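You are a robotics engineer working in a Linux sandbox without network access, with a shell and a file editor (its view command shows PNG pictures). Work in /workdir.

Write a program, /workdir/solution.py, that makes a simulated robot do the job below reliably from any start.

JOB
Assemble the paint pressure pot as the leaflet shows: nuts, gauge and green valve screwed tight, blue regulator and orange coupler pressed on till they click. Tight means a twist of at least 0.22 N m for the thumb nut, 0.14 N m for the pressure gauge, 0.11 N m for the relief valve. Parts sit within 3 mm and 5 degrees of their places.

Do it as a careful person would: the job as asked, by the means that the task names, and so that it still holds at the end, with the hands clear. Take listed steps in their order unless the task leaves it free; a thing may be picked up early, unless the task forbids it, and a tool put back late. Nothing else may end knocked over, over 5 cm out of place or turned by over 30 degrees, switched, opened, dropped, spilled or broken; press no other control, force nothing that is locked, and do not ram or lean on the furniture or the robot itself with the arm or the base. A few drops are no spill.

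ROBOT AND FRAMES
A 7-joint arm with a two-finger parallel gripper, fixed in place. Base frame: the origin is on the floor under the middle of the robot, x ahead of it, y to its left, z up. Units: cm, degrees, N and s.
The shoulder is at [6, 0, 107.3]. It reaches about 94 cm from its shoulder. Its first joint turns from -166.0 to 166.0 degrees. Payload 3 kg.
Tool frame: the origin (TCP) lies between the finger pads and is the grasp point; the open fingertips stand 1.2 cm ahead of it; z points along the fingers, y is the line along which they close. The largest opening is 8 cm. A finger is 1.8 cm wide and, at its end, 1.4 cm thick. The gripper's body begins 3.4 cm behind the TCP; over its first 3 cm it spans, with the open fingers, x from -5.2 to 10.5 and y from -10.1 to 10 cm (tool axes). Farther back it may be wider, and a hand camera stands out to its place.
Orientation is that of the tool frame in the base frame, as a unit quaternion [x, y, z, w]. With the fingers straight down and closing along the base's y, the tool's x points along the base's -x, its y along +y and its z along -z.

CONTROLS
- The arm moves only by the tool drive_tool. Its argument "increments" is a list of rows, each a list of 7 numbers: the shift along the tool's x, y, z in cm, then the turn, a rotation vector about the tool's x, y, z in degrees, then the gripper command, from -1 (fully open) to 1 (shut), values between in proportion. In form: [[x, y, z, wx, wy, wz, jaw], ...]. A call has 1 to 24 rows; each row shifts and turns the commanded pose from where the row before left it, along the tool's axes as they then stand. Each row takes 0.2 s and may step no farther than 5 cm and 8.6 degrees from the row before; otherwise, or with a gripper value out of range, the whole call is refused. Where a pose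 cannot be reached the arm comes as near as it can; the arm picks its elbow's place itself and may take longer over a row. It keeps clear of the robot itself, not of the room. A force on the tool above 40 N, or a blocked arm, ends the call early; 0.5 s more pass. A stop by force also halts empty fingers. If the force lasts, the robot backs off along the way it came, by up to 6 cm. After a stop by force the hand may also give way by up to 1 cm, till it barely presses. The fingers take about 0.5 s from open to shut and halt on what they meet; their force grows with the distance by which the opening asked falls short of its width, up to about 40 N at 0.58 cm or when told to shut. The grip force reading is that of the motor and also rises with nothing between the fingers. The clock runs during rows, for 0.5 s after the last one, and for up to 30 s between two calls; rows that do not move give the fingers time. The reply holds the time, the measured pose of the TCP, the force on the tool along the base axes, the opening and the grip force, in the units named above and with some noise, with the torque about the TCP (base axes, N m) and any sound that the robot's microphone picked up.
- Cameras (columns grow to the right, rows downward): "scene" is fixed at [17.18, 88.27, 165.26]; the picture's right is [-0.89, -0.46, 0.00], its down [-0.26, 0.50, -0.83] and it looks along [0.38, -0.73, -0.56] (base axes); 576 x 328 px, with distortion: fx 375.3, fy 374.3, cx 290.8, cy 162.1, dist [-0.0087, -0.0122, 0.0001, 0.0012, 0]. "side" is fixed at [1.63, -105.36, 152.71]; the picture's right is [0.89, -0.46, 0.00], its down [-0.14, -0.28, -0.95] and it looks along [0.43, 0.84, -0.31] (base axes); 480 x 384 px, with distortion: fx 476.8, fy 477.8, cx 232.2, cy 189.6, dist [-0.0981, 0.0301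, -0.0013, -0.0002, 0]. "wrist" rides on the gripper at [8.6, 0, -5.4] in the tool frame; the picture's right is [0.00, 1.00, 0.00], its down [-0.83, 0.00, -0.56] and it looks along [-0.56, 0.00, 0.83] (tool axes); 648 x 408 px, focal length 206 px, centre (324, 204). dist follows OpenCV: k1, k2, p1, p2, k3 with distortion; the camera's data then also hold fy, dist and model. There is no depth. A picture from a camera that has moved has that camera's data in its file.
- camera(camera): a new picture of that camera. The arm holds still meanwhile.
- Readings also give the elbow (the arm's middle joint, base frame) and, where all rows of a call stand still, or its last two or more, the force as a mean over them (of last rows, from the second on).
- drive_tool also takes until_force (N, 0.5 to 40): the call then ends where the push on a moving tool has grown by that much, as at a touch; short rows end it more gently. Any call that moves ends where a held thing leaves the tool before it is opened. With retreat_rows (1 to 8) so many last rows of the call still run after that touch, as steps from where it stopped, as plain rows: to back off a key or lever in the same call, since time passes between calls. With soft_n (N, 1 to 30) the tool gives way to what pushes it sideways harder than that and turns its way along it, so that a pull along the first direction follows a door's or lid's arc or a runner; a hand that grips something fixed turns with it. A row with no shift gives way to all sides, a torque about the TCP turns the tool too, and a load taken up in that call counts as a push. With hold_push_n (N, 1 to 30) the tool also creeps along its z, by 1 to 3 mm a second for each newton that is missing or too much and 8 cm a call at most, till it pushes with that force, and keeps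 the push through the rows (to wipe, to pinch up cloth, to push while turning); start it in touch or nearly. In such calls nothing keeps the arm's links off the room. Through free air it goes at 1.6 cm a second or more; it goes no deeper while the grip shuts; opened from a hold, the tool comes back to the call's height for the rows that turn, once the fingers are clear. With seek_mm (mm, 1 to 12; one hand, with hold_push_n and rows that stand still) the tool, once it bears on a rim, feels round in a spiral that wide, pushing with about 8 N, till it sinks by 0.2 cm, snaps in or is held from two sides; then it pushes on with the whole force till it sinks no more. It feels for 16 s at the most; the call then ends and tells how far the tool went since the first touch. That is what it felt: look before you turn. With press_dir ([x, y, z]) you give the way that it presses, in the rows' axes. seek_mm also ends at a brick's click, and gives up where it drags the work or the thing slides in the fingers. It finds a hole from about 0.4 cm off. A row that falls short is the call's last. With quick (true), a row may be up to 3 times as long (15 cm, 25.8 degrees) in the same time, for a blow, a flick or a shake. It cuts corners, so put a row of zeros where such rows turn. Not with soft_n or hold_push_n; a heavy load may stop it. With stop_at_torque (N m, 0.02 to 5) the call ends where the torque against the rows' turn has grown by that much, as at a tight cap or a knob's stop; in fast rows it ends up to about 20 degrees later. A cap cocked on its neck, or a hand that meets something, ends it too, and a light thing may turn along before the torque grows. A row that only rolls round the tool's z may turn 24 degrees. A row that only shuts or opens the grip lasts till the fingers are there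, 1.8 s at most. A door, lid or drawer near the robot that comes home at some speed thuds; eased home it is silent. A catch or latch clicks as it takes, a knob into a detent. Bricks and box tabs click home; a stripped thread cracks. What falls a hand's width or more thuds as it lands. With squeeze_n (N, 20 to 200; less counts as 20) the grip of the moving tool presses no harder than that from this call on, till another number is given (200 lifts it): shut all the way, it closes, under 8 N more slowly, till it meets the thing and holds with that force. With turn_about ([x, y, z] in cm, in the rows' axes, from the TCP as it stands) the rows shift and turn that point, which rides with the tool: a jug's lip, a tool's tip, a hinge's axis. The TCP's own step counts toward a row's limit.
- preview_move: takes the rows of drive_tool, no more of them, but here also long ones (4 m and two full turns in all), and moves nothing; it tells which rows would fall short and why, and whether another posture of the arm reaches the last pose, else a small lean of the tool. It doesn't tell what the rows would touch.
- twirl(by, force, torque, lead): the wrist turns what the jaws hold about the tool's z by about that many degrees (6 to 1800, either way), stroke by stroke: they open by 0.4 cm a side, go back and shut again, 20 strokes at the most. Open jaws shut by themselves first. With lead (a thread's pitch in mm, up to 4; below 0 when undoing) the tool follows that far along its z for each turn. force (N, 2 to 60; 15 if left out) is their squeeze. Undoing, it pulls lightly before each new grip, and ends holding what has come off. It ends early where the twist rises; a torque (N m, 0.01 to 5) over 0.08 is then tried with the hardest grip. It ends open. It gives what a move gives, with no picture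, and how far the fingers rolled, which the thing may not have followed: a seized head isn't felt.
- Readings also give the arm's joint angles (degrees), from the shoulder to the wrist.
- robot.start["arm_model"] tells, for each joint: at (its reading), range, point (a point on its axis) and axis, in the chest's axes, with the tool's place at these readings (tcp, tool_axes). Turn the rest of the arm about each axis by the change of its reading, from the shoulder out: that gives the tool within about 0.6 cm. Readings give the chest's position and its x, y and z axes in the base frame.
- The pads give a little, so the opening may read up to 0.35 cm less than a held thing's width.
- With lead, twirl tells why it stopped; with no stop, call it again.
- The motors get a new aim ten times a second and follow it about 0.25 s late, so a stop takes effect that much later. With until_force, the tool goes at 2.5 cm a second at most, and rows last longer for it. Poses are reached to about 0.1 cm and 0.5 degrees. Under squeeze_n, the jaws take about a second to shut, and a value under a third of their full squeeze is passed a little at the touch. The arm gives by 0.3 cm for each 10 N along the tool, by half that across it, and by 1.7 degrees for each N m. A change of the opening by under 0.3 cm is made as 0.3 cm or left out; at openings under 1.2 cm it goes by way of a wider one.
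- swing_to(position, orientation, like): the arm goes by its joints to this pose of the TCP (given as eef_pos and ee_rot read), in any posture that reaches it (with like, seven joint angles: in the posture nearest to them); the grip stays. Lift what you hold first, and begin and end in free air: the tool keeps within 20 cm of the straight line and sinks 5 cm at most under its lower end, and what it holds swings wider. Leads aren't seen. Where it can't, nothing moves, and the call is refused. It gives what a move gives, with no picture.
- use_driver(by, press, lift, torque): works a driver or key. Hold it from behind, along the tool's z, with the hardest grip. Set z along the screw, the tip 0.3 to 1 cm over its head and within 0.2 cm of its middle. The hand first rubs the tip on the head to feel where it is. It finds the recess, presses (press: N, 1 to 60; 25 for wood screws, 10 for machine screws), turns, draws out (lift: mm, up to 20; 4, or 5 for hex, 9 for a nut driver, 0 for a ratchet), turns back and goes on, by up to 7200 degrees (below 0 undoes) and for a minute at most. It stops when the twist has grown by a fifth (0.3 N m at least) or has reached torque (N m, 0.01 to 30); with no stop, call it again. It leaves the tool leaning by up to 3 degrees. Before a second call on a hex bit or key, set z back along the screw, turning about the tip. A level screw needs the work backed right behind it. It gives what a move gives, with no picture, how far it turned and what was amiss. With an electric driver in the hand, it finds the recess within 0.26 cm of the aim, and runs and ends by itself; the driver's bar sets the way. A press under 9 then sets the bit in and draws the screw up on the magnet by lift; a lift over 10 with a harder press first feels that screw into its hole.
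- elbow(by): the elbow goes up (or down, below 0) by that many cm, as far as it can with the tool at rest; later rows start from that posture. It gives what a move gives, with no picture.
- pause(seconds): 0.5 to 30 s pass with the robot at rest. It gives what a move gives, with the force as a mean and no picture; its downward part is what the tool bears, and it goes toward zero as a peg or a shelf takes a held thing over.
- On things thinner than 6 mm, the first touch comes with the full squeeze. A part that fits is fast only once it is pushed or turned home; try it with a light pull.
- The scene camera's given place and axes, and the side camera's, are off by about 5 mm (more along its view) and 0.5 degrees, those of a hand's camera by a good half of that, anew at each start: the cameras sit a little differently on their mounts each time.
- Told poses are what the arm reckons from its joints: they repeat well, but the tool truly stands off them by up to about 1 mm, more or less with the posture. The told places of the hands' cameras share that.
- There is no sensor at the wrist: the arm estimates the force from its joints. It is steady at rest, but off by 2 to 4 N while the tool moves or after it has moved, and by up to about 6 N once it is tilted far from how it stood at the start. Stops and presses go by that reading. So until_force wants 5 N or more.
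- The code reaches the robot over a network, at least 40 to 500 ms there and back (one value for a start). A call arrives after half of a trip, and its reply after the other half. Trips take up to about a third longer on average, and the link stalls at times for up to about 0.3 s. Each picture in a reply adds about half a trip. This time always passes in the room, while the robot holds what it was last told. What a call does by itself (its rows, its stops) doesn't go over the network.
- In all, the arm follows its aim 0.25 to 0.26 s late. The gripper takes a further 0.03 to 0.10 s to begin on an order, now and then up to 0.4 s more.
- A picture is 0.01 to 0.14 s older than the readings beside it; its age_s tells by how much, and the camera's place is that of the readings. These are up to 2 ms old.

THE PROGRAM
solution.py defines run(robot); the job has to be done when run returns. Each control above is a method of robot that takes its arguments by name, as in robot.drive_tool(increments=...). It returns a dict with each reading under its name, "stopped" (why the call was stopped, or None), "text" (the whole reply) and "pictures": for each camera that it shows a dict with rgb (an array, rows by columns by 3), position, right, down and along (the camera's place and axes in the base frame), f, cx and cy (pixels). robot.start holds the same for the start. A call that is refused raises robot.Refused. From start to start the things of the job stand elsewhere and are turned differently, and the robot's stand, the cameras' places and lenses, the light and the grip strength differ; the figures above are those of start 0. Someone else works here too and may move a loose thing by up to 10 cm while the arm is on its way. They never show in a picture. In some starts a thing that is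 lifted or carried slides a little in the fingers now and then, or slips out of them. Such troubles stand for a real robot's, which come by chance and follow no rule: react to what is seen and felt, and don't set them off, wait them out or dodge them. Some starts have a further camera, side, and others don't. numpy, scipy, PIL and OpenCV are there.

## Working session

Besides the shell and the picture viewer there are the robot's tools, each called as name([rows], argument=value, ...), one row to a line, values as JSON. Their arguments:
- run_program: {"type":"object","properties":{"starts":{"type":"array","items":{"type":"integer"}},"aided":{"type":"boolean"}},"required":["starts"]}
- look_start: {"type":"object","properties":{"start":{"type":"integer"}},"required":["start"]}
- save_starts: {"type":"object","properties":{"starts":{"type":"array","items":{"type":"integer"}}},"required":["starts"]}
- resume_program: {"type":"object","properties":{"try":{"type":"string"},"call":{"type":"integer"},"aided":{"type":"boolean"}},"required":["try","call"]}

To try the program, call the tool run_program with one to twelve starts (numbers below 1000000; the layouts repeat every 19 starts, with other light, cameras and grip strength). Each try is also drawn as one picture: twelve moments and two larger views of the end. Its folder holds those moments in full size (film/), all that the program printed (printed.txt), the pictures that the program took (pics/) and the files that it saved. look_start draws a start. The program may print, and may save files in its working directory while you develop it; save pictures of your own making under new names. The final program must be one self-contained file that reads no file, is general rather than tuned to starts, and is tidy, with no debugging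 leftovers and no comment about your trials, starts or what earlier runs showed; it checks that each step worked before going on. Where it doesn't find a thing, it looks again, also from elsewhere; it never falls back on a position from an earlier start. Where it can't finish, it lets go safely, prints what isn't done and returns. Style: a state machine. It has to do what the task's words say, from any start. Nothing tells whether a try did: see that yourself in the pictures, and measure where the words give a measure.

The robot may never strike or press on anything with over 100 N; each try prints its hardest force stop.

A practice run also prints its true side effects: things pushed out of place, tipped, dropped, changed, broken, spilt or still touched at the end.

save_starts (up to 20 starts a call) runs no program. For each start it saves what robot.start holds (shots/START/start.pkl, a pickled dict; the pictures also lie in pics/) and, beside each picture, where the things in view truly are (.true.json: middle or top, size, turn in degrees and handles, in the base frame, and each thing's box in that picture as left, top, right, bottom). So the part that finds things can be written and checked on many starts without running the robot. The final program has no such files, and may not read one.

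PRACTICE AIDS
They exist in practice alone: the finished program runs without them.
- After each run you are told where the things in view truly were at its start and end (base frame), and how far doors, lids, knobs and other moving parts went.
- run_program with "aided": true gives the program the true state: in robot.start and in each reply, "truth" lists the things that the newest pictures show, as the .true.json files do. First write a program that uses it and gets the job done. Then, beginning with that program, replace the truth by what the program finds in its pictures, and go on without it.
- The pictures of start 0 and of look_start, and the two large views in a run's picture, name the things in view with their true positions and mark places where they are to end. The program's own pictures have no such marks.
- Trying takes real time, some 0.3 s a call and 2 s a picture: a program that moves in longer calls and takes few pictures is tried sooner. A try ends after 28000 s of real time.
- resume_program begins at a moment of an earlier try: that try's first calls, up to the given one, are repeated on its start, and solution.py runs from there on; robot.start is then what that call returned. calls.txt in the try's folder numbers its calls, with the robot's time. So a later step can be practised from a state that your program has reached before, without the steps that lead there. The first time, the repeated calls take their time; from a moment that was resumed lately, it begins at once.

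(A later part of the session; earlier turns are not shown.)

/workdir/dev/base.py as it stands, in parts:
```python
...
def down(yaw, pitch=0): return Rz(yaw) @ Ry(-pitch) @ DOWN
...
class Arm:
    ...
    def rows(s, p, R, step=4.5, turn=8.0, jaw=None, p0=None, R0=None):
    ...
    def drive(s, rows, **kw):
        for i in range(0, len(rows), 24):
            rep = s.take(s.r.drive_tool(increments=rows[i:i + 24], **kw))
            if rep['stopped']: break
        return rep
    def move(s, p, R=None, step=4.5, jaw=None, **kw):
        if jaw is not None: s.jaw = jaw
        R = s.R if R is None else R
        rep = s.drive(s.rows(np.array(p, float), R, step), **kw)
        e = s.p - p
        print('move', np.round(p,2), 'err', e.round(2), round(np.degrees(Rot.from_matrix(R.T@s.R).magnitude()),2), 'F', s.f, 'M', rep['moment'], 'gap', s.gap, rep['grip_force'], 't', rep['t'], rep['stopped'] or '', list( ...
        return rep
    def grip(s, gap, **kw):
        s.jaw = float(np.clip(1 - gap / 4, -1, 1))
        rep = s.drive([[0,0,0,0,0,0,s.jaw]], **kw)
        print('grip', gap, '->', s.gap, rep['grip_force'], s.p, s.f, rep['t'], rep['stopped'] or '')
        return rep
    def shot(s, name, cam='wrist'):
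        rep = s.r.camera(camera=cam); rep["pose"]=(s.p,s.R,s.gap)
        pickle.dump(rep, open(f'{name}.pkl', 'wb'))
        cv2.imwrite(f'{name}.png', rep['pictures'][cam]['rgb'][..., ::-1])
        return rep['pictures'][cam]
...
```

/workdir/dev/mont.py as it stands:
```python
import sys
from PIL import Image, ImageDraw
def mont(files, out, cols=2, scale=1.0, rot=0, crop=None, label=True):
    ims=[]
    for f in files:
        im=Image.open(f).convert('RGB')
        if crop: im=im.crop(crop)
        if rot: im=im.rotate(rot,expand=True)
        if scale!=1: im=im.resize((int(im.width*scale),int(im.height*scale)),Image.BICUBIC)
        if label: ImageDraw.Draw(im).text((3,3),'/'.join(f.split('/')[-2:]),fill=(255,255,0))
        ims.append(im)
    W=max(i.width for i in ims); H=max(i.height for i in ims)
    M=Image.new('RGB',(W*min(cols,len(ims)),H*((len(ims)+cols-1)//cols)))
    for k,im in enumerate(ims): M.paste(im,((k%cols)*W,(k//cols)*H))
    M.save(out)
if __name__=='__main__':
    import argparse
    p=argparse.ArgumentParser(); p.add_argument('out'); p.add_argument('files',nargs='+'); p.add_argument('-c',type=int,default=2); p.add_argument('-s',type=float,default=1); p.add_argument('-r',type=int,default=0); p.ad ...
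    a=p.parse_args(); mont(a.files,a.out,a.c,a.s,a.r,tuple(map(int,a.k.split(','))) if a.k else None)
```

View /workdir/v/a.png

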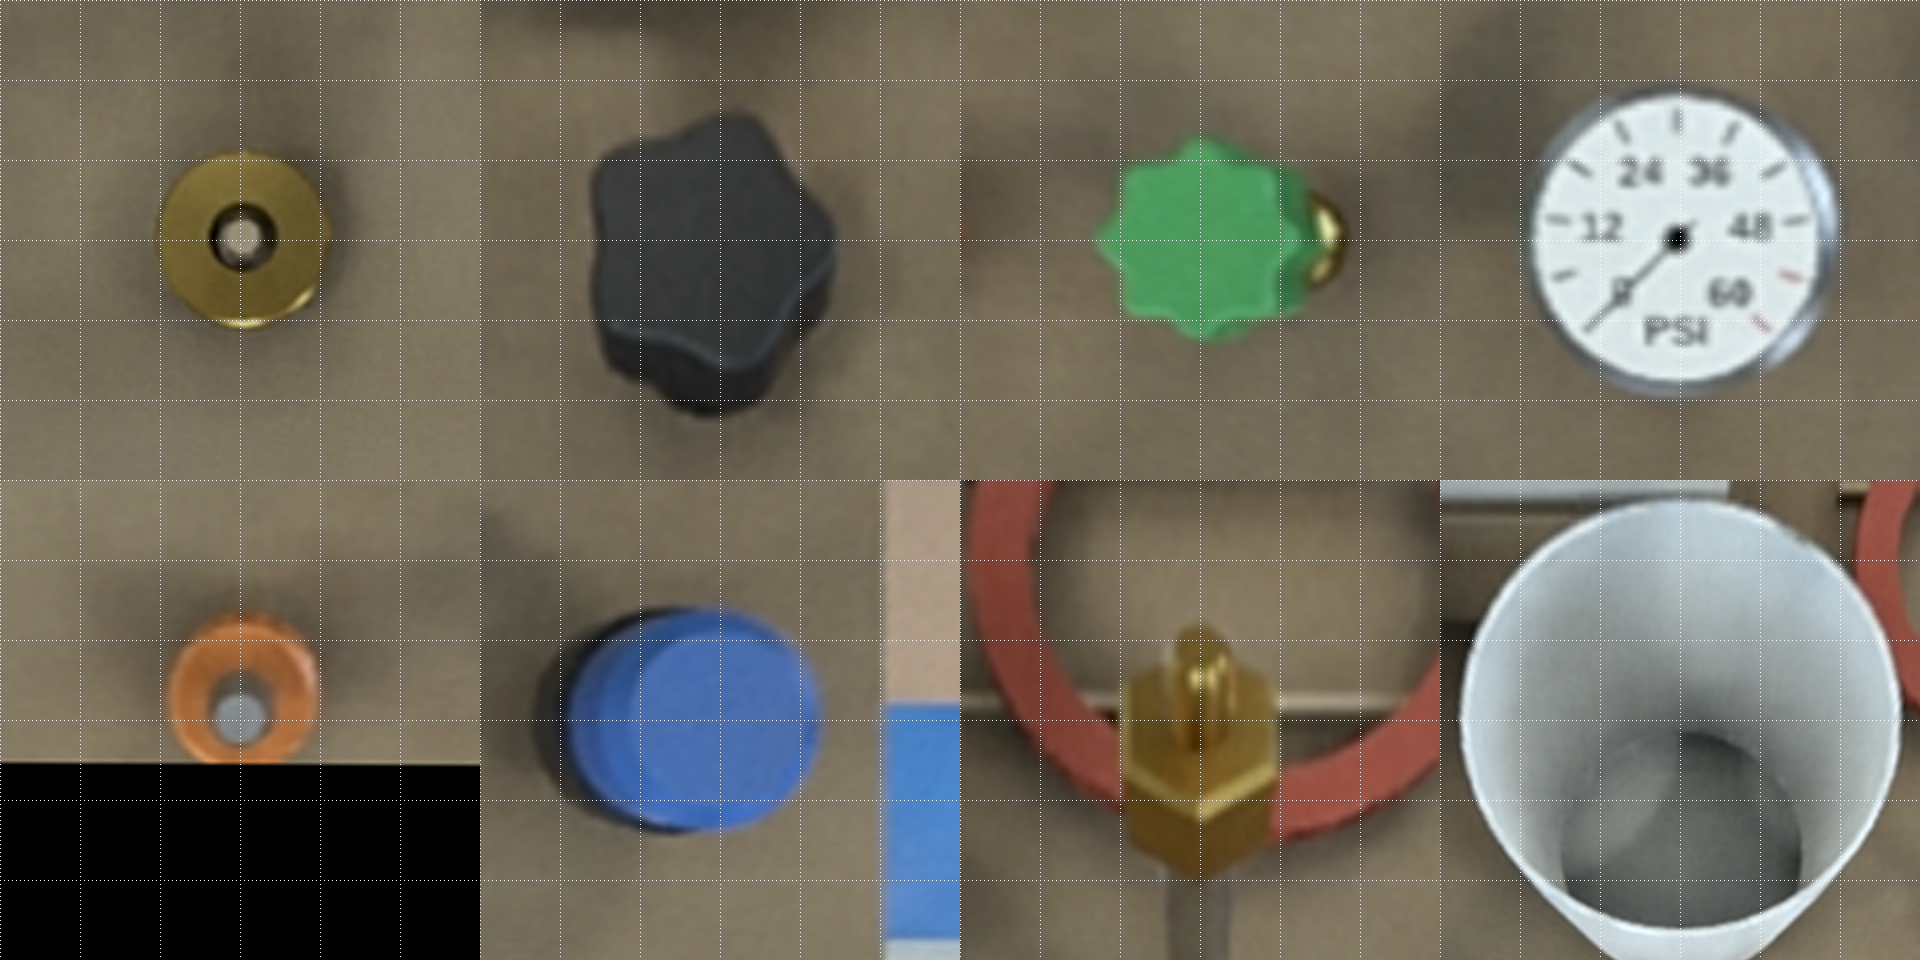

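View /workdir/v/b.png

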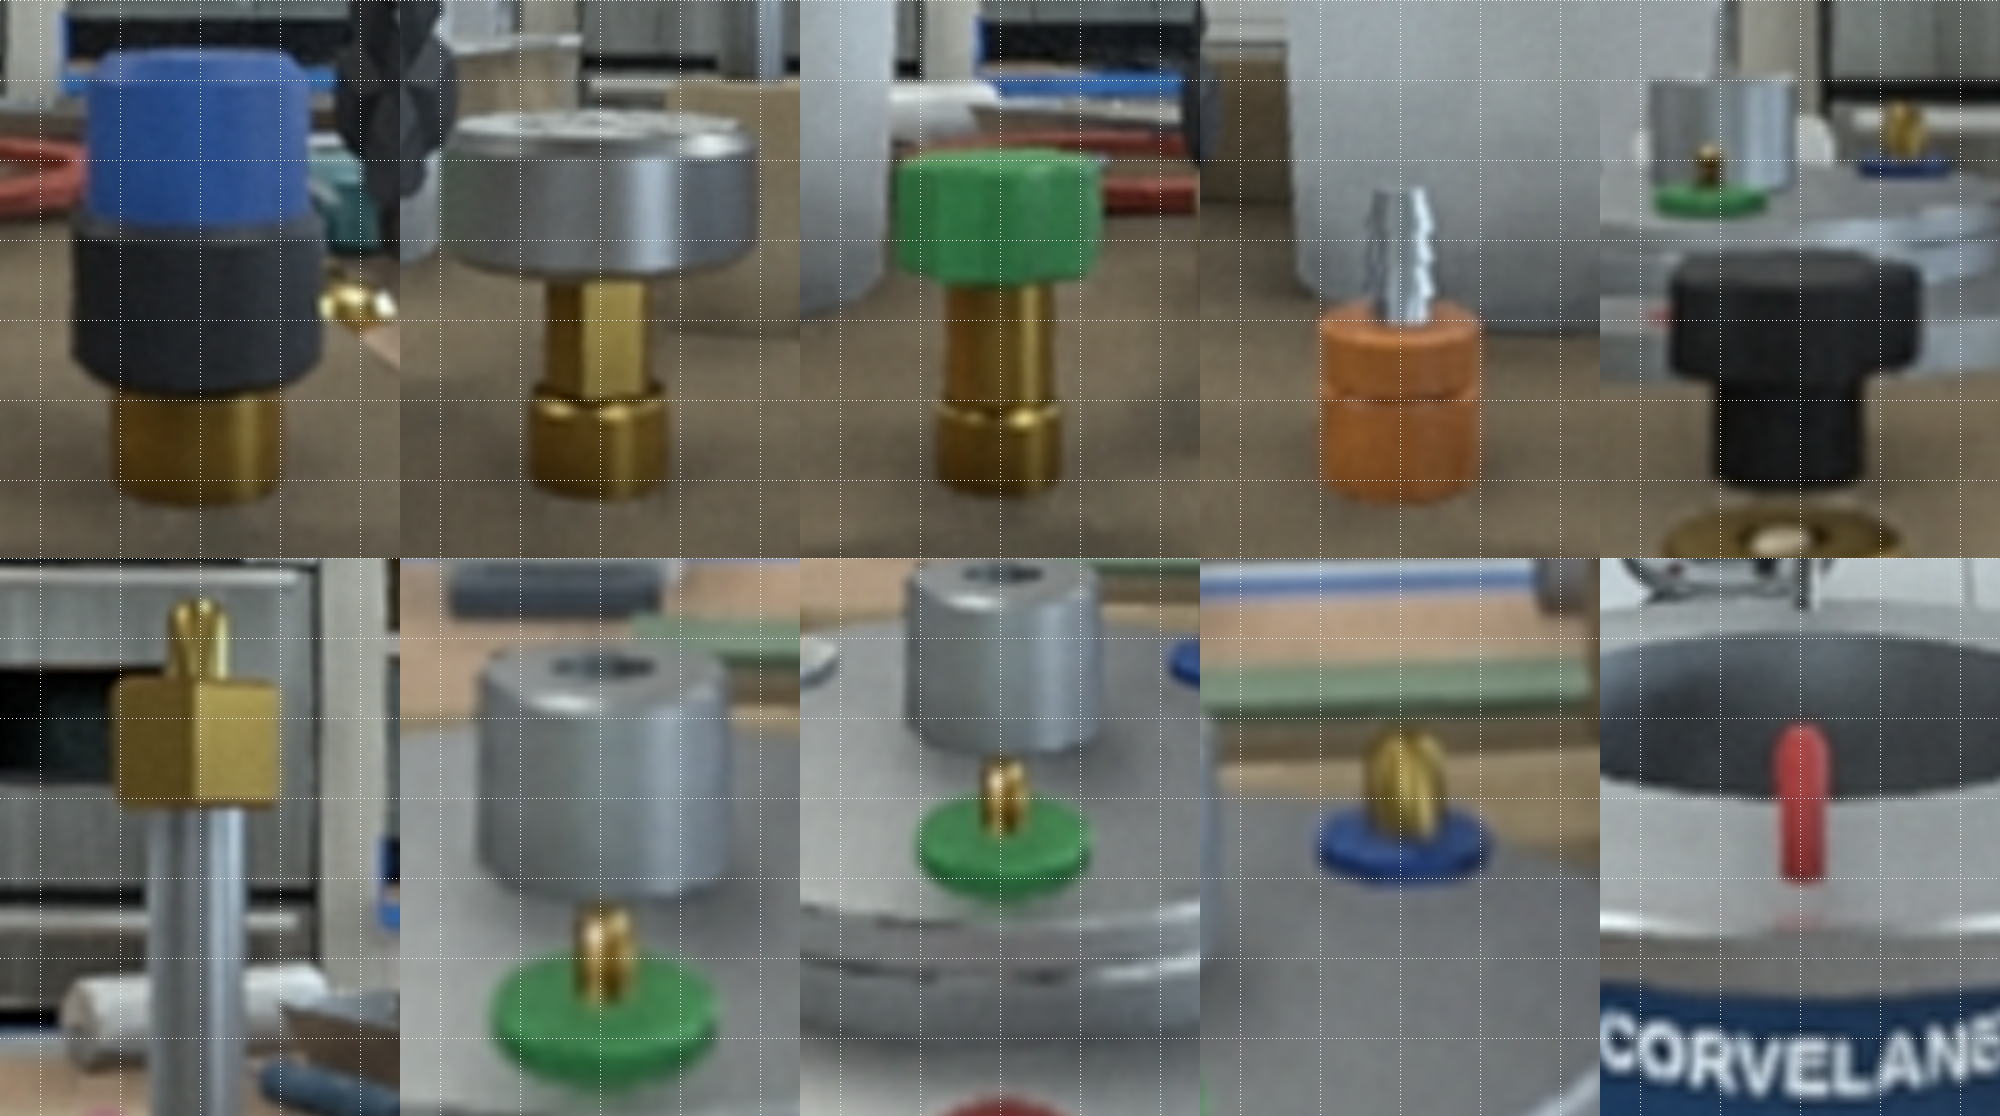

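```bash
cd /workdir; cat >> dev/base.py <<'EOF'
    def tr(s, name):
        L=[t for t in s.rep.get('truth',[]) if name in t['name']]
        for t in L: print('   TRUE', t['name'], t['centre'], 'yaw', t['yaw'], 'tilt', t['tilt'], t['foot_top_z'])
        return L
    def fine(s, p, R=None, tol=0.04, n=5):
        R = s.R if R is None else R
        for i in range(n):
            s.drive(s.rows(np.array(p,float), R, 1.5))
            e = s.p - p
            if np.hypot(e[0], e[1]) < tol and abs(e[2]) < 0.1: break
        print('fine', np.round(p,2), i, e.round(2), Rot.from_matrix(s.R@R.T).as_rotvec(degrees=True).round(2), s.f)
    def extra(s):
        std=('stopped','text','t','eef_pos','ee_rot','contact_force','moment','finger_gap','grip_force','joint angles','elbow',"joints allow a turn about the tool's z of",'chest position','chest axes','truth','pictures')
        print('   ', s.p, s.f, s.rep['moment'], s.gap, s.rep['grip_force'], s.rep['t'], s.rep['stopped'], [l for l in s.rep['text'].split('\n') if l.split(':')[0] not in std])
OFF=np.array([0.06,-0.085,-0.04])
EOF
cat dev/base.py > solution.py; cat >> solution.py <<'EOF'
def run(robot):
    a = Arm(robot); R=down(0)
    pot=np.array([60.5,11.5,106.8])+OFF
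    a.move([68,-29,118],R); a.shot('g0'); a.grip(3.2)
    g=np.array([75,-22.3,98.4])+OFF
    a.move(g+[0,-6.67,5],R); a.fine(g+[0,-6.67,1.2],R); a.shot('g1')
    a.grip(0,squeeze_n=25); a.extra(); a.tr('gasket')
    a.move(g+[0,-6.67,4],R,step=1); a.shot('g2'); a.tr('gasket')
    a.move([70,-28,116],R,step=2); a.move(pot+[0,-6.67,9],R,step=3); a.shot('g3'); a.tr('gasket')
    a.fine(pot+[0,-6.67,5],R); a.shot('g4'); a.tr('gasket')
    a.move(pot+[0,-6.67,1.3],R,step=0.5,until_force=6); a.extra(); a.shot('g5'); a.tr('gasket')
    a.grip(2.6); a.move(pot+[0,-6.67,8],R); a.move(pot+[2,0,12],R);a.shot('g6'); a.tr('gasket')
    a.move([60,-8,121],R); a.shot('l0'); a.move([60,-8,120],R)
    l=np.array(a.tr('liner')[0]['centre'])+OFF+[0,0,4.7]
    a.move(l+[0,5.35,4],R); l=np.array(a.tr('liner')[0]['centre'])+OFF+[0,0,4.7]; a.fine(l+[0,5.35,2],R); a.fine(l+[0,5.35,-0.1],R); a.shot('l1')
    a.grip(0,squeeze_n=20); a.extra(); a.tr('liner')
    a.move(l+[0,5.35,14],R,step=2); a.shot('l2'); a.tr('liner')
    a.move(pot+[0,5.35,14],R,step=3); a.fine(pot+[0,5.35,10.5],R); a.shot('l3'); a.tr('liner')
    a.move(pot+[0,5.35,1.0],R,step=0.5,until_force=6); a.extra(); a.shot('l4'); a.tr('liner')
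    a.grip(1.5); a.move(pot+[0,5.35,8],R); a.move(pot+[2,0,12],R);a.shot('l5'); a.tr('liner'); a.tr('gasket')
EOF
```

```text
(no output)
```

run_program(starts=[0], aided=true)

```text
start 0: the program ran to its end; ended at 66 s after 46 calls; force stops 0; side effects: none; picture: runs/008_start0/film.png
truly, at the start (base frame, cm): lid gasket middle [75.0, -22.3, 98.7], turned -90.0 degrees; pot liner middle [64.0, -8.0, 102.3], turned -90.0 degrees; pot lid middle [72.5, 43.0, 99.9], turned -90.0 degrees; brass washer middle [51.5, 48.5, 98.5], turned -90.0 degrees; brass washer middle [51.5, 41.5, 98.5], turned -90.0 degrees; brass washer middle [51.5, 34.5, 98.5], turned -90.0 degrees; pickup tube middle [60.5, -21.0, 104.8], turned -90.0 degrees; thumb nut middle [57.5, 48.3, 98.9], turned -90.0 degrees; thumb nut middle [57.5, 41.3, 98.9], turned -90.0 degrees; thumb nut middle [57.5, 34.3, 98.9], turned -90.0 degrees; pressure gauge middle [52.0, -20.0, 99.8], turned -90.0 degrees; relief valve middle [52.0, -13.5, 99.6], turned -90.0 degrees; air regulator middle [52.0, -27.0, 100.2], turned -90.0 degrees; hose coupler middle [52.0, -7.5, 99.4], turned -90.0 degrees
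truly, at the end (base frame, cm): lid gasket middle [60.5, 11.4, 107.1], turned -91.0 degrees; pot liner middle [60.6, 11.6, 103.9], turned -89.0 degrees; pot lid middle [72.5, 43.0, 99.9], turned -90.0 degrees; brass washer middle [51.5, 48.5, 98.5], turned -90.0 degrees; brass washer middle [51.5, 41.5, 98.5], turned -90.0 degrees; brass washer middle [51.5, 34.5, 98.5], turned -90.0 degrees; pickup tube middle [60.5, -21.0, 104.8], turned -90.0 degrees; thumb nut middle [57.5, 48.3, 98.9], turned -90.0 degrees; thumb nut middle [57.5, 41.3, 98.9], turned -90.0 degrees; thumb nut middle [57.5, 34.3, 98.9], turned -90.0 degrees; pressure gauge middle [52.0, -20.0, 99.8], turned -90.0 degrees; relief valve middle [52.0, -13.5, 99.6], turned -90.0 degrees; air regulator middle [52.0, -27.0, 100.2], turned -90.0 degrees; hose coupler middle [52.0, -7.5, 99.4], turned -90.0 degrees; pressure pot body middle [60.5, 11.5, 103.6], turned -90.0 degrees; leaflet middle [83.7, 11.5, 115.4], turned -90.0 degrees
6 0.2] M [-0.01, 0.13, 0.1] gap 2.59 0.1 t 36.2  [] 
move [ 60  -8 120] err [-0.03  0.05  0.08] 0.38 F [ 1.8  0.8 -1.1] M [0.09, 0.28, -0.01] gap 2.59 0.1 t 37.9  [] 
   TRUE pot liner [64.0, -8.0, 102.3] yaw -90.0 tilt 0 [97.6, 107.0]
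move [ 64.06  -2.74 110.96] err [ 0.01  0.03 -0.01] 0.43 F [0.5 0.3 0.6] M [0.19, 0.16, -0.03] gap 2.59 0.0 t 39.3  [] 
   TRUE pot liner [64.0, -8.0, 102.3] yaw -90.0 tilt 0 [97.6, 107.0]
fine [ 64.06  -2.74 108.96] 3 [ 0.02 -0.02  0.04] [0.   0.34 0.23] [ 1.6  0.1 -0.6]
fine [ 64.06  -2.74 106.86] 0 [ 0.   -0.    0.02] [-0.23 -0.34  0.23] [ 0.9 -2.   0.8]
grip 0 -> 0.52 20.2 [ 64.05  -2.76 106.91] [ 1.1 -2.1  1.2] 48.1 
    [ 64.05  -2.76 106.91] [ 1.1 -2.1  1.2] [0.34, 0.23, 0.1] 0.52 20.2 48.1 None ['mean force: [1.04, -2.07, 1.11]']
   TRUE pot liner [64.1, -7.9, 102.3] yaw -89.0 tilt 0 [97.6, 107.0]
move [ 64.06  -2.74 120.96] err [-0.02  0.01  0.02] 0.58 F [ 1.1 -0.9 -1.1] M [0.22, 0.17, -0.21] gap 0.52 20.2 t 50.6  [] 
   TRUE pot liner [64.1, -7.8, 116.3] yaw -90.0 tilt 1 [111.5, 121.1]
move [ 60.56  16.76 120.76] err [-0.03 -0.04 -0.09] 0.58 F [ 0.5  1.4 -0.4] M [0.12, 0.04, 0.04] gap 0.52 20.2 t 53.5  [] 
fine [ 60.56  16.76 117.26] 0 [-0.03 -0.03  0.09] [-0.11  0.11 -0.11] [ 1.7  0.5 -0.6]
   TRUE pot liner [60.5, 11.6, 112.7] yaw -89.0 tilt 1 [107.9, 117.5]
move [ 60.56  16.76 107.76] err [ 0.01 -0.05  0.87] 0.38 F [ 0.8  0.4 -0.6] M [0.19, 0.17, 0.04] gap 0.52 20.4 t 60.5 stopped in row 20: the force on the tool changed by as much as was asked; the commanded pose now lies on the row's line, as far along as the tool got [] 
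    [ 60.57  16.72 108.63] [ 0.8  0.4 -0.6] [0.19, 0.17, 0.04] 0.52 20.4 60.5 stopped in row 20: the force on the tool changed by as much as was asked; the commanded pose now lies on the row's line, as far along as the tool got ["stopped in row 20: the force on the tool changed by as much as was asked; the commanded pose now lies on the row's line, as far along as the tool got"]
   TRUE pot liner [60.6, 11.6, 104.0] yaw -89.0 tilt 1 [99.2, 108.7]
grip 1.5 -> 1.52 0.1 [ 60.57  16.73 108.64] [ 0.6  0.9 -0.7] 62.4 
move [ 60.56  16.76 114.76] err [ 0.02 -0.07  0.  ] 0.16 F [ 0.1  1.2 -1.2] M [-0.07, 0.13, -0.09] gap 1.52 0.1 t 63.6  [] 
move [ 62.56  11.42 118.76] err [-0.04  0.07 -0.02] 0.47 F [ 1.2  0.4 -0.7] M [0.07, 0.33, -0.05] gap 1.52 0.1 t 64.9  [] 
   TRUE pot liner [60.6, 11.6, 103.9] yaw -89.0 tilt 0 [99.2, 108.6]
   TRUE lid gasket [60.5, 11.4, 107.1] yaw -91.0 tilt 0 [106.8, 107.4]
```

```bash
cd /workdir; D=runs/008_start0; head -28 $D/printed.txt | cut -c1-170; python3 dev/mont.py v/a.png $D/g{1,2,4,5}.png $D/l{1,3,4,5}.png -s 0.75 -c 4
```

```text
move [ 68 -29 118] err [-0.08  0.01  0.09] 0.0 F [0.  0.6 1. ] M [0.14, 0.22, -0.06] gap 7.99 0.1 t 3.3  [] 
grip 3.2 -> 3.22 0.1 [ 67.91 -28.98 117.99] [-0.1  0.3  2.1] 6.1 
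move [ 75.06 -29.06 103.36] err [0.08 0.   0.  ] 0.11 F [ 0.9 -0.3 -0.7] M [0.01, 0.15, -0.05] gap 3.22 0.2 t 8.0  [] 
fine [ 75.06 -29.06  99.56] 0 [ 0.01 -0.04  0.05] [0.   0.11 0.  ] [ 2.2 -0.4 -0.3]
grip 0 -> 1.59 23.2 [ 75.07 -29.1   99.63] [ 1.7  0.2 -0.4] 11.7 
    [ 75.07 -29.1   99.63] [ 1.7  0.2 -0.4] [0.08, 0.27, -0.02] 1.59 23.2 11.7 None ['mean force: [2.04, 0.25, -0.24]']
   TRUE lid gasket [75.1, -22.4, 98.8] yaw -91.0 tilt 1 [98.4, 99.2]
move [ 75.06 -29.06 102.36] err [-0.07  0.   -0.07] 0.11 F [-0.4 -0.1 -1.6] M [0.12, 0.11, -0.12] gap 1.59 23.1 t 13.2  [] 
   TRUE lid gasket [75.0, -22.3, 101.5] yaw -91.0 tilt 1 [101.1, 101.9]
move [ 70 -28 116] err [ 0.08 -0.03 -0.06] 0.41 F [ 0.3 -0.4  0. ] M [0.23, 0.28, -0.01] gap 1.59 22.9 t 16.2  [] 
move [ 60.56   4.74 115.76] err [-0.02 -0.05 -0.01] 0.26 F [0.4 0.  1.1] M [0.19, 0.14, -0.2] gap 1.59 22.8 t 19.5  [] 
   TRUE lid gasket [60.6, 11.4, 114.9] yaw -91.0 tilt 1 [114.5, 115.4]
fine [ 60.56   4.74 111.76] 4 [ 0.06  0.1  -0.03] [-0.11 -0.11  0.23] [-0.2 -0.2  0.8]
   TRUE lid gasket [60.6, 11.6, 110.9] yaw -91.0 tilt 1 [110.5, 111.3]
move [ 60.56   4.74 108.06] err [-0.09 -0.1   0.04] 0.28 F [ 2.1 -1.3 -0.2] M [0.29, 0.26, 0.06] gap 1.59 23.0 t 29.1  [] 
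    [ 60.47   4.64 108.1 ] [ 2.1 -1.3 -0.2] [0.29, 0.26, 0.06] 1.59 23.0 29.1 None []
   TRUE lid gasket [60.5, 11.4, 107.3] yaw -91.0 tilt 1 [106.9, 107.7]
grip 2.6 -> 2.59 0.0 [ 60.47   4.65 108.12] [ 2.1 -1.4  0.4] 30.9 
move [ 60.56   4.74 114.76] err [0.   0.09 0.  ] 0.5 F [ 2.3  1.4 -0.6] M [-0.1, 0.28, -0.05] gap 2.59 0.0 t 32.2  [] 
move [ 62.56  11.42 118.76] err [ 0.05  0.01 -0.03] 0.43 F [ 0.8 -1.4 -1.5] M [0.32, 0.2, 0.01] gap 2.59 0.1 t 33.7  [] 
   TRUE lid gasket [60.5, 11.4, 107.1] yaw -91.0 tilt 0 [106.8, 107.4]
move [ 60  -8 121] err [ 0.03 -0.06 -0.09] 0.54 F [0.6 1.6 0.2] M [-0.01, 0.13, 0.1] gap 2.59 0.1 t 36.2  [] 
move [ 60  -8 120] err [-0.03  0.05  0.08] 0.38 F [ 1.8  0.8 -1.1] M [0.09, 0.28, -0.01] gap 2.59 0.1 t 37.9  [] 
   TRUE pot liner [64.0, -8.0, 102.3] yaw -90.0 tilt 0 [97.6, 107.0]
move [ 64.06  -2.74 110.96] err [ 0.01  0.03 -0.01] 0.43 F [0.5 0.3 0.6] M [0.19, 0.16, -0.03] gap 2.59 0.0 t 39.3  [] 
   TRUE pot liner [64.0, -8.0, 102.3] yaw -90.0 tilt 0 [97.6, 107.0]
fine [ 64.06  -2.74 108.96] 3 [ 0.02 -0.02  0.04] [0.   0.34 0.23] [ 1.6  0.1 -0.6]
fine [ 64.06  -2.74 106.86] 0 [ 0.   -0.    0.02] [-0.23 -0.34  0.23] [ 0.9 -2.   0.8]
```

View /workdir/v/a.png

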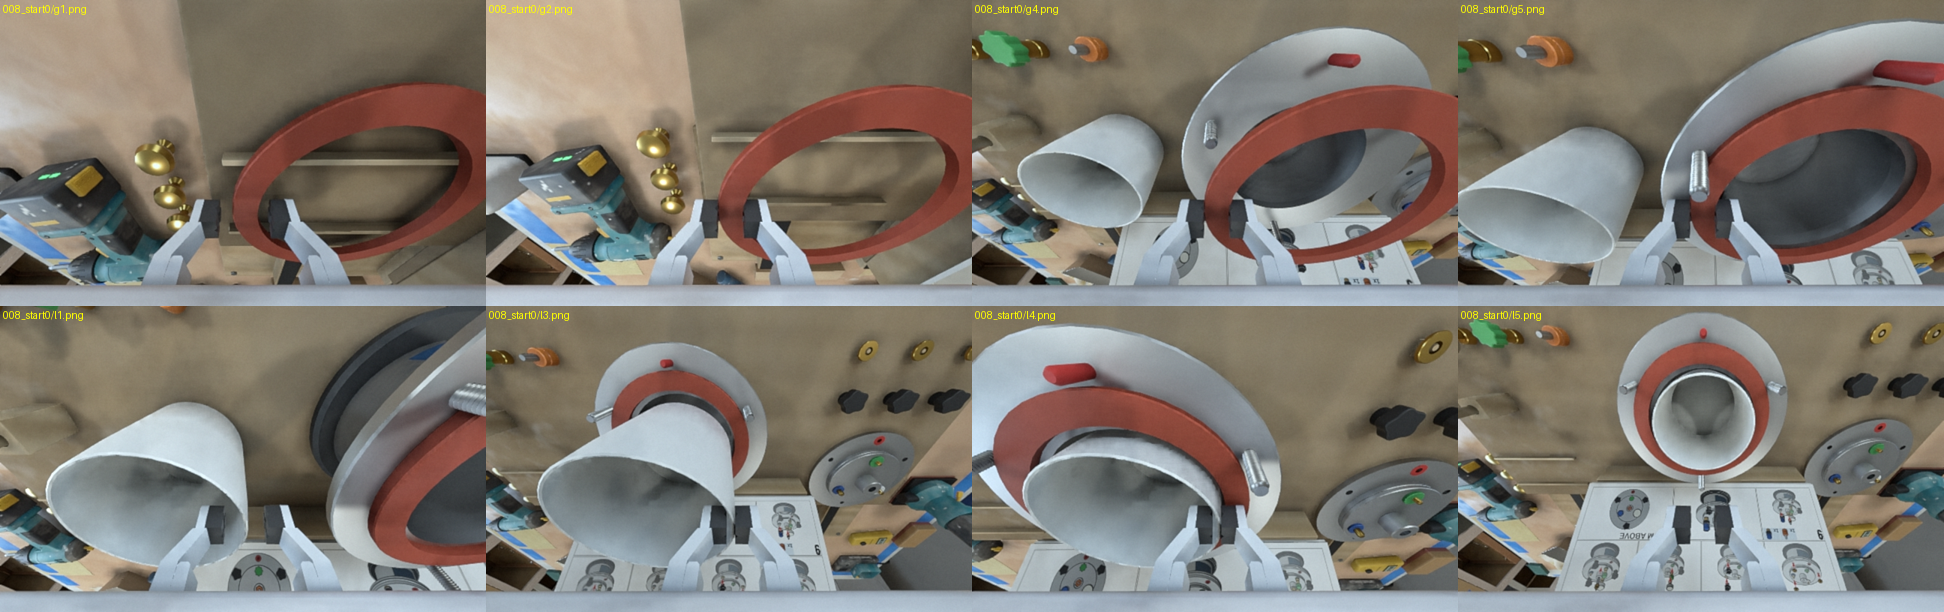

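```bash
cd /workdir; cat dev/base.py > solution.py; cat >> solution.py <<'EOF'
def run(robot):
    a = Arm(robot) if 'eef_pos' in robot.start else None
    if a is None:
        robot.start.update(robot.pause(seconds=0.5)); a=Arm(robot)
    R=down(33,15)
    pot=np.array([60.5,11.5,106.8])+OFF
    a.jaw=1-4.6/4
    a.move([62,35,116],R); a.move([70,41,108],R); a.shot('d0')
    d=np.array(a.tr('pot lid')[0]['centre'])+[0.095,-0.085,-0.04-2.3]
    a.fine(d+[0,0,6],R); a.fine(d+[0,0,3.95],R); a.shot('d1')
    a.grip(0,squeeze_n=200); a.extra(); a.tr('pot lid')
    a.move(d+[-1,-1,8],R,step=1); a.extra(); a.shot('d2'); a.tr('pot lid')
    a.move([68,40,119],R,step=2); a.move(pot+[0,0,11],R,step=3); a.fine(pot+[0,0,3.95+3.3],R); a.shot('d3'); a.tr('pot lid'); a.extra()
    a.move(pot+[0,0,3.95+0.4],R,step=0.3,until_force=7); a.extra(); a.shot('d4'); a.tr('pot lid')
    a.grip(4.6); a.move(pot+[0,0,9],R); R=down(0); a.move(pot+[2,0,13],R);a.shot('d5'); a.tr('pot lid'); a.tr('liner'); a.tr('gasket')
EOF
```

```text
(no output)
```

resume_program(try="008_start0", call=46, aided=true)

```text
start 0: the program ran to its end; ended at 99 s after 25 calls; force stops 0; side effects: none; picture: runs/009_start0/film.png
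truly, at the start (base frame, cm): lid gasket middle [75.0, -22.3, 98.7], turned -90.0 degrees; pot liner middle [64.0, -8.0, 102.3], turned -90.0 degrees; pot lid middle [72.5, 43.0, 99.9], turned -90.0 degrees; brass washer middle [51.5, 48.5, 98.5], turned -90.0 degrees; brass washer middle [51.5, 41.5, 98.5], turned -90.0 degrees; brass washer middle [51.5, 34.5, 98.5], turned -90.0 degrees; pickup tube middle [60.5, -21.0, 104.8], turned -90.0 degrees; thumb nut middle [57.5, 48.3, 98.9], turned -90.0 degrees; thumb nut middle [57.5, 41.3, 98.9], turned -90.0 degrees; thumb nut middle [57.5, 34.3, 98.9], turned -90.0 degrees; pressure gauge middle [52.0, -20.0, 99.8], turned -90.0 degrees; relief valve middle [52.0, -13.5, 99.6], turned -90.0 degrees; air regulator middle [52.0, -27.0, 100.2], turned -90.0 degrees; hose coupler middle [52.0, -7.5, 99.4], turned -90.0 degrees
truly, at the end (base frame, cm): lid gasket middle [60.5, 11.3, 107.1], turned -90.0 degrees; pot liner middle [60.6, 11.6, 103.9], turned -89.0 degrees; pot lid middle [60.5, 11.5, 109.7], turned -89.0 degrees; brass washer middle [51.5, 48.5, 98.5], turned -90.0 degrees; brass washer middle [51.5, 41.5, 98.5], turned -90.0 degrees; brass washer middle [51.5, 34.5, 98.5], turned -90.0 degrees; pickup tube middle [60.5, -21.0, 104.8], turned -90.0 degrees; thumb nut middle [57.5, 48.3, 98.9], turned -90.0 degrees; thumb nut middle [57.5, 41.3, 98.9], turned -90.0 degrees; thumb nut middle [57.5, 34.3, 98.9], turned -90.0 degrees; pressure gauge middle [52.0, -20.0, 99.8], turned -90.0 degrees; relief valve middle [52.0, -13.5, 99.6], turned -90.0 degrees; air regulator middle [52.0, -27.0, 100.2], turned -90.0 degrees; hose coupler middle [52.0, -7.5, 99.4], turned -90.0 degrees; pressure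 pot body middle [60.5, 11.5, 103.6], turned -90.0 degrees; leaflet middle [83.7, 11.5, 115.4], turned -90.0 degrees
truly, parts that move: palm sander switch turns from 0 (shut) to 50 (open) degrees: -0 at the start, -0 to -0 on the way, -0 at the end
4.62 0.0 t 69.2  [] 
   TRUE pot lid [72.5, 43.0, 99.9] yaw -90.0 tilt 0 [97.6, 102.2]
fine [ 72.6   42.92 103.56] 4 [-0.03 -0.01 -0.01] [ 0.21 -0.15 -0.4 ] [ 1.6 -3.   0.6]
fine [ 72.6   42.92 101.51] 1 [-0.03  0.02  0.09] [-0.3   0.17  0.01] [-1.6  1.4  5.9]
grip 0 -> 3.11 40.0 [ 72.69  42.86 101.59] [-0.9  0.4  4.7] 80.6 
    [ 72.69  42.86 101.59] [-0.9  0.4  4.7] [0.15, 0.02, -0.13] 3.11 40.0 80.6 None ['mean force: [-0.54, 0.91, 4.98]']
   TRUE pot lid [72.7, 42.9, 99.9] yaw -90.0 tilt 0 [97.6, 102.2]
move [ 71.6   41.92 105.56] err [-0.02 -0.02 -0.26] 0.44 F [ 1.2  0.2 -6.2] M [0.06, 0.37, -0.1] gap 3.11 39.7 t 82.6  [] 
    [ 71.58  41.89 105.3 ] [ 1.2  0.2 -6.2] [0.06, 0.37, -0.1] 3.11 39.7 82.6 None []
   TRUE pot lid [71.6, 41.9, 103.6] yaw -89.0 tilt 0 [101.3, 105.9]
move [ 68  40 119] err [0.06 0.   0.03] 0.37 F [ 1.3  0.6 -5.5] M [0.14, 0.24, -0.14] gap 3.11 39.7 t 85.8  [] 
move [ 60.56  11.42 117.76] err [ 0.07 -0.05 -0.04] 0.25 F [ 0.5 -0.1 -5.1] M [0.16, 0.41, -0.03] gap 3.11 40.0 t 88.7  [] 
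fine [ 60.56  11.42 114.01] 1 [-0.01  0.01 -0.01] [ 0.16 -0.18  0.07] [ 0.5 -0.4 -5. ]
   TRUE pot lid [60.6, 11.4, 112.3] yaw -89.0 tilt 1 [109.9, 114.7]
    [ 60.55  11.42 114.  ] [ 0.5 -0.4 -5. ] [0.19, 0.21, -0.27] 3.11 40.2 91.3 None []
move [ 60.56  11.42 111.11] err [0.09 0.06 2.35] 0.46 F [ 2.3  0.5 -5.4] M [0.27, 0.14, -0.44] gap 3.11 39.2 t 93.6 stopped in row 4: the force on the tool changed by as much as was asked; the commanded pose now lies on the row's line, as far along as the tool got [] 
    [ 60.65  11.47 113.46] [ 2.3  0.5 -5.4] [0.27, 0.14, -0.44] 3.11 39.2 93.6 stopped in row 4: the force on the tool changed by as much as was asked; the commanded pose now lies on the row's line, as far along as the tool got ["stopped in row 4: the force on the tool changed by as much as was asked; the commanded pose now lies on the row's line, as far along as the tool got"]
   TRUE pot lid [60.6, 11.4, 111.8] yaw -89.0 tilt 1 [109.1, 114.4]
grip 4.6 -> 4.59 0.0 [ 60.57  11.41 113.5 ] [ 0.9 -0.4  0.3] 95.5 
move [ 60.56  11.42 115.76] err [0.02 0.03 0.03] 0.28 F [ 0.3 -2.2 -0.8] M [0.43, 0.28, -0.15] gap 4.59 0.0 t 96.6  [] 
move [ 62.56  11.42 119.76] err [ 0.    0.04 -0.03] 0.47 F [1.7 0.1 0.9] M [0.09, 0.2, -0.14] gap 4.59 0.1 t 98.5  [] 
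   TRUE pot lid [60.5, 11.5, 109.7] yaw -89.0 tilt 0 [107.4, 112.0]
   TRUE pot liner [60.6, 11.6, 103.9] yaw -89.0 tilt 0 [99.2, 108.6]
   TRUE lid gasket [60.5, 11.3, 107.1] yaw -90.0 tilt 0 [106.8, 107.4]
```

```bash
cd /workdir; cat >> dev/base.py <<'EOF'
def begin(robot):
    if 'eef_pos' not in robot.start: robot.start.update(robot.pause(seconds=0.5))
    a=Arm(robot); a.jaw=float(np.clip(1-a.gap/4,-1,1)) if a.rep['grip_force']<5 else 1.0
    return a
pot=np.array([60.5,11.5,106.8])+OFF
def ring(r,ang,z=0): return np.array([r*np.cos(np.radians(ang)),r*np.sin(np.radians(ang)),z])
def near(a,name,p):
    L=[t for t in a.rep.get('truth',[]) if name in t['name']]
    if not L: print('   none'); return None
    t=min(L,key=lambda t:np.linalg.norm(np.array(t['centre'])-p)); print('   TRUE',t['name'],t['centre'],'yaw',t['yaw'],'tilt',t['tilt'],t['foot_top_z']); return np.array(t['centre'])
EOF
cat dev/base.py > solution.py; cat >> solution.py <<'EOF'
def run(robot):
    a=begin(robot)
    for i,(y,ang,yaw) in enumerate([(34.5,0,0),(41.5,120,-60),(48.5,240,60)]):
        R=down(0); w=np.array([51.5,y,98.3])+[0.075,-0.105,-0.02]
        a.jaw=1-3.4/4
        a.move([51.5,y-5,115],R); a.move(w+[0,0,5],R); a.shot(f'w{i}a'); near(a,'washer',a.p); a.fine(w+[0,0,1.1],R)
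        a.grip(0,squeeze_n=20); a.move(w+[0,0,4],R,step=1); a.shot(f'w{i}b'); near(a,'washer',a.p)
        s=pot+ring(8.1,ang,2.8); R=down(yaw)
        a.move([52,y-3,116]); a.move(s+[0,0,6],R); a.fine(s+[0,0,1.5],R); a.shot(f'w{i}c'); near(a,'washer',a.p)
        a.move(s+[0,0,-1.4+1.25],R,step=0.2,until_force=5); a.shot(f'w{i}d'); near(a,'washer',a.p)
        a.grip(3.2); a.move(s+[0,0,6],R); a.shot(f'w{i}e'); near(a,'washer',a.p)
EOF
```

```text
(no output)
```

resume_program(try="009_start0", call=71, aided=true)

```text
start 0: the program ran to its end; ended at 186 s after 62 calls; force stops 0; side effects: none; picture: runs/010_start0/film.png
truly, at the start (base frame, cm): lid gasket middle [75.0, -22.3, 98.7], turned -90.0 degrees; pot liner middle [64.0, -8.0, 102.3], turned -90.0 degrees; pot lid middle [72.5, 43.0, 99.9], turned -90.0 degrees; brass washer middle [51.5, 48.5, 98.5], turned -90.0 degrees; brass washer middle [51.5, 41.5, 98.5], turned -90.0 degrees; brass washer middle [51.5, 34.5, 98.5], turned -90.0 degrees; pickup tube middle [60.5, -21.0, 104.8], turned -90.0 degrees; thumb nut middle [57.5, 48.3, 98.9], turned -90.0 degrees; thumb nut middle [57.5, 41.3, 98.9], turned -90.0 degrees; thumb nut middle [57.5, 34.3, 98.9], turned -90.0 degrees; pressure gauge middle [52.0, -20.0, 99.8], turned -90.0 degrees; relief valve middle [52.0, -13.5, 99.6], turned -90.0 degrees; air regulator middle [52.0, -27.0, 100.2], turned -90.0 degrees; hose coupler middle [52.0, -7.5, 99.4], turned -90.0 degrees
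truly, at the end (base frame, cm): lid gasket middle [60.5, 11.3, 107.1], turned -90.0 degrees; pot liner middle [60.6, 11.6, 103.9], turned -89.0 degrees; pot lid middle [60.5, 11.5, 109.7], turned -89.0 degrees; brass washer middle [60.0, 2.1, 97.8], turned -164.0 degrees; brass washer middle [56.4, 18.5, 108.4], turned -148.0 degrees; brass washer middle [68.6, 11.4, 108.4], turned -90.0 degrees; pickup tube middle [60.5, -21.0, 104.8], turned -90.0 degrees; thumb nut middle [57.5, 48.3, 98.9], turned -90.0 degrees; thumb nut middle [57.5, 41.3, 98.9], turned -90.0 degrees; thumb nut middle [57.5, 34.3, 98.9], turned -90.0 degrees; pressure gauge middle [52.0, -20.0, 99.8], turned -90.0 degrees; relief valve middle [52.0, -13.5, 99.6], turned -90.0 degrees; air regulator middle [52.0, -27.0, 100.2], turned -90.0 degrees; hose coupler middle [52.0, -7.5, 99.4], turned -90.0 degrees; pressure pot body middle [60.5, 11.5, 103.6], turned -90.0 degrees; pressure pot work board middle [70.0, 11.5, 97.0], turned -90.0 degrees
truly, parts that move: palm sander switch turns from 0 (shut) to 50 (open) degrees: -0 at the start, -0 to -0 on the way, -0 at the end
-0.02  0.02 -0.06] 0.11 F [ 1.1  1.6 -1.1] M [-0.07, 0.27, 0.02] gap 2.11 19.5 t 144.4  [] 
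move [ 56.51  18.43 115.56] err [-0.03 -0.02  0.08] 0.52 F [1.4 0.7 0. ] M [0.13, 0.4, 0.02] gap 2.11 19.1 t 146.9  [] 
fine [ 56.51  18.43 111.06] 4 [-0.    0.02  0.02] [-0.3   0.17 -0.  ] [-0.1 -0.2  0.8]
   TRUE brass washer [56.5, 18.6, 110.2] yaw -150.0 tilt 0 [109.9, 110.4]
move [ 56.51  18.43 109.41] err [-0.02  0.05  0.03] 0.38 F [ 0.5 -0.9  1. ] M [0.23, 0.04, 0.18] gap 2.11 20.0 t 156.2  [] 
   TRUE brass washer [56.4, 18.6, 108.5] yaw -150.0 tilt 0 [108.3, 108.7]
grip 3.2 -> 3.18 0.1 [ 56.49  18.48 109.44] [ 0.5 -1.3 -0.2] 158.1 
move [ 56.51  18.43 115.56] err [-0.03  0.03 -0.05] 0.36 F [ 1.4 -0.2 -0.7] M [0.15, 0.2, -0.04] gap 3.22 0.0 t 159.5  [] 
   TRUE brass washer [56.4, 18.5, 108.4] yaw -148.0 tilt 0 [108.2, 108.6]
move [ 51.5  43.5 115. ] err [0.02 0.02 0.06] 0.41 F [ 0.6 -0.8 -1.3] M [0.07, 0.22, 0.04] gap 3.51 0.1 t 162.6  [] 
move [ 51.58  48.4  103.28] err [ 0.07 -0.11 -0.02] 0.34 F [-0.1 -0.1 -0.6] M [0.26, 0.23, -0.18] gap 3.51 0.1 t 164.2  [] 
   TRUE brass washer [51.5, 48.5, 98.5] yaw -90.0 tilt 0 [98.3, 98.7]
fine [51.58 48.4  99.38] 0 [ 0.02 -0.01  0.  ] [ 0.   -0.34  0.34] [ 0.4 -0.5  0.6]
grip 0 -> 2.11 18.5 [51.6  48.38 99.38] [ 0.3 -0.3  0.3] 168.0 
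move [ 51.58  48.4  102.28] err [-0.04  0.07 -0.02] 0.34 F [ 1.2  1.1 -1.4] M [0.02, 0.26, -0.09] gap 2.11 18.8 t 169.5  [] 
   TRUE brass washer [51.4, 48.5, 101.4] yaw -91.0 tilt 0 [101.2, 101.6]
move [ 52.   45.5 116. ] err [ 0.05 -0.13  0.02] 0.11 F [ 0.7 -0.2 -0.1] M [0.24, 0.18, -0.08] gap 2.11 18.6 t 171.7  [] 
move [ 56.51   4.4  115.56] err [-0.05 -0.11 -0.15] 0.38 F [ 0.6 -0.5 -0.8] M [0.15, 0.27, 0.02] gap 2.11 18.6 t 174.6  [] 
fine [ 56.51   4.4  111.06] 3 [ 0.   -0.01 -0.02] [ 0.21 -0.14 -0.25] [-0.4  0.8 -0.4]
   TRUE brass washer [56.5, 4.3, 110.2] yaw -30.0 tilt 0 [110.0, 110.4]
move [ 56.51   4.4  109.41] err [-0.01 -0.01  1.25] 0.27 F [0.2 1.3 1.4] M [0.09, 0.13, 0.04] gap 2.11 18.2 t 181.8 stopped in row 4: the force on the tool changed by as much as was asked; the commanded pose now lies on the row's line, as far along as the tool got [] 
   TRUE brass washer [56.5, 4.3, 109.8] yaw -30.0 tilt 1 [109.6, 110.0]
grip 3.2 -> 3.22 0.0 [ 56.51   4.39 110.66] [0.4 1.3 1.3] 183.7 
move [ 56.51   4.4  115.56] err [-0.01 -0.01 -0.02] 0.41 F [ 1.6  0.5 -2.2] M [0.1, 0.49, -0.11] gap 3.22 0.0 t 185.0  [] 
   TRUE brass washer [68.6, 11.4, 108.4] yaw -90.0 tilt 0 [108.2, 108.6]
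```

```bash
cd /workdir; D=runs/010_start0; head -16 $D/printed.txt | cut -c1-170; python3 dev/mont.py v/a.png $D/w{0,1,2}{b,c,d,e}.png -s 3 -c 4 -k 244,190,404,340 -r 180
```

```text
move [ 51.5  29.5 115. ] err [ 0.05 -0.12  0.03] 0.26 F [ 0.9  0.  -1.2] M [0.14, 0.28, -0.03] gap 3.4 0.0 t 101.7  [] 
move [ 51.58  34.4  103.28] err [-0.14  0.05  0.01] 0.36 F [-0.5 -1.1 -0.8] M [0.14, 0.04, -0.1] gap 3.4 0.0 t 103.2  [] 
   TRUE brass washer [51.5, 34.5, 98.5] yaw -90.0 tilt 0 [98.3, 98.7]
fine [51.58 34.4  99.38] 2 [-0.04  0.    0.  ] [0.11 0.34 0.11] [ 3.1 -2.  -0.6]
grip 0 -> 2.11 18.5 [51.58 34.4  99.4 ] [ 3.5 -1.9 -0.5] 109.8 
move [ 51.58  34.4  102.28] err [-0.08 -0.03 -0.01] 0.38 F [ 0.7  0.7 -0.6] M [0.1, 0.24, -0.08] gap 2.11 18.8 t 111.5  [] 
   TRUE brass washer [51.4, 34.4, 101.4] yaw -90.0 tilt 1 [101.2, 101.6]
move [ 52.   31.5 116. ] err [ 0.02  0.03 -0.01] 0.0 F [ 1.5 -1.1 -0.3] M [0.21, 0.28, 0.07] gap 2.11 18.0 t 113.7  [] 
move [ 68.66  11.42 115.56] err [-0.07  0.16  0.08] 0.47 F [ 1.7  1.  -0.4] M [0.08, 0.25, 0.11] gap 2.11 18.0 t 116.6  [] 
fine [ 68.66  11.42 111.06] 1 [0.03 0.03 0.06] [0.11 0.11 0.23] [ 0.7 -0.1 -0.5]
   TRUE brass washer [68.6, 11.4, 110.2] yaw -90.0 tilt 0 [110.0, 110.4]
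move [ 68.66  11.42 109.41] err [-0.01  0.03  0.03] 0.38 F [1.6 0.7 1. ] M [0.08, 0.51, -0.04] gap 2.11 18.1 t 123.4  [] 
   TRUE brass washer [68.6, 11.4, 108.5] yaw -90.0 tilt 0 [108.3, 108.7]
grip 3.2 -> 3.18 0.1 [ 68.64  11.42 109.44] [ 1.7  0.4 -1.4] 125.2 
move [ 68.66  11.42 115.56] err [ 0.   -0.02 -0.12] 0.32 F [ 2.2  1.4 -0.1] M [0.01, 0.4, -0.13] gap 3.22 0.1 t 126.5  [] 
   TRUE brass washer [68.6, 11.4, 108.4] yaw -90.0 tilt 0 [108.2, 108.6]
```

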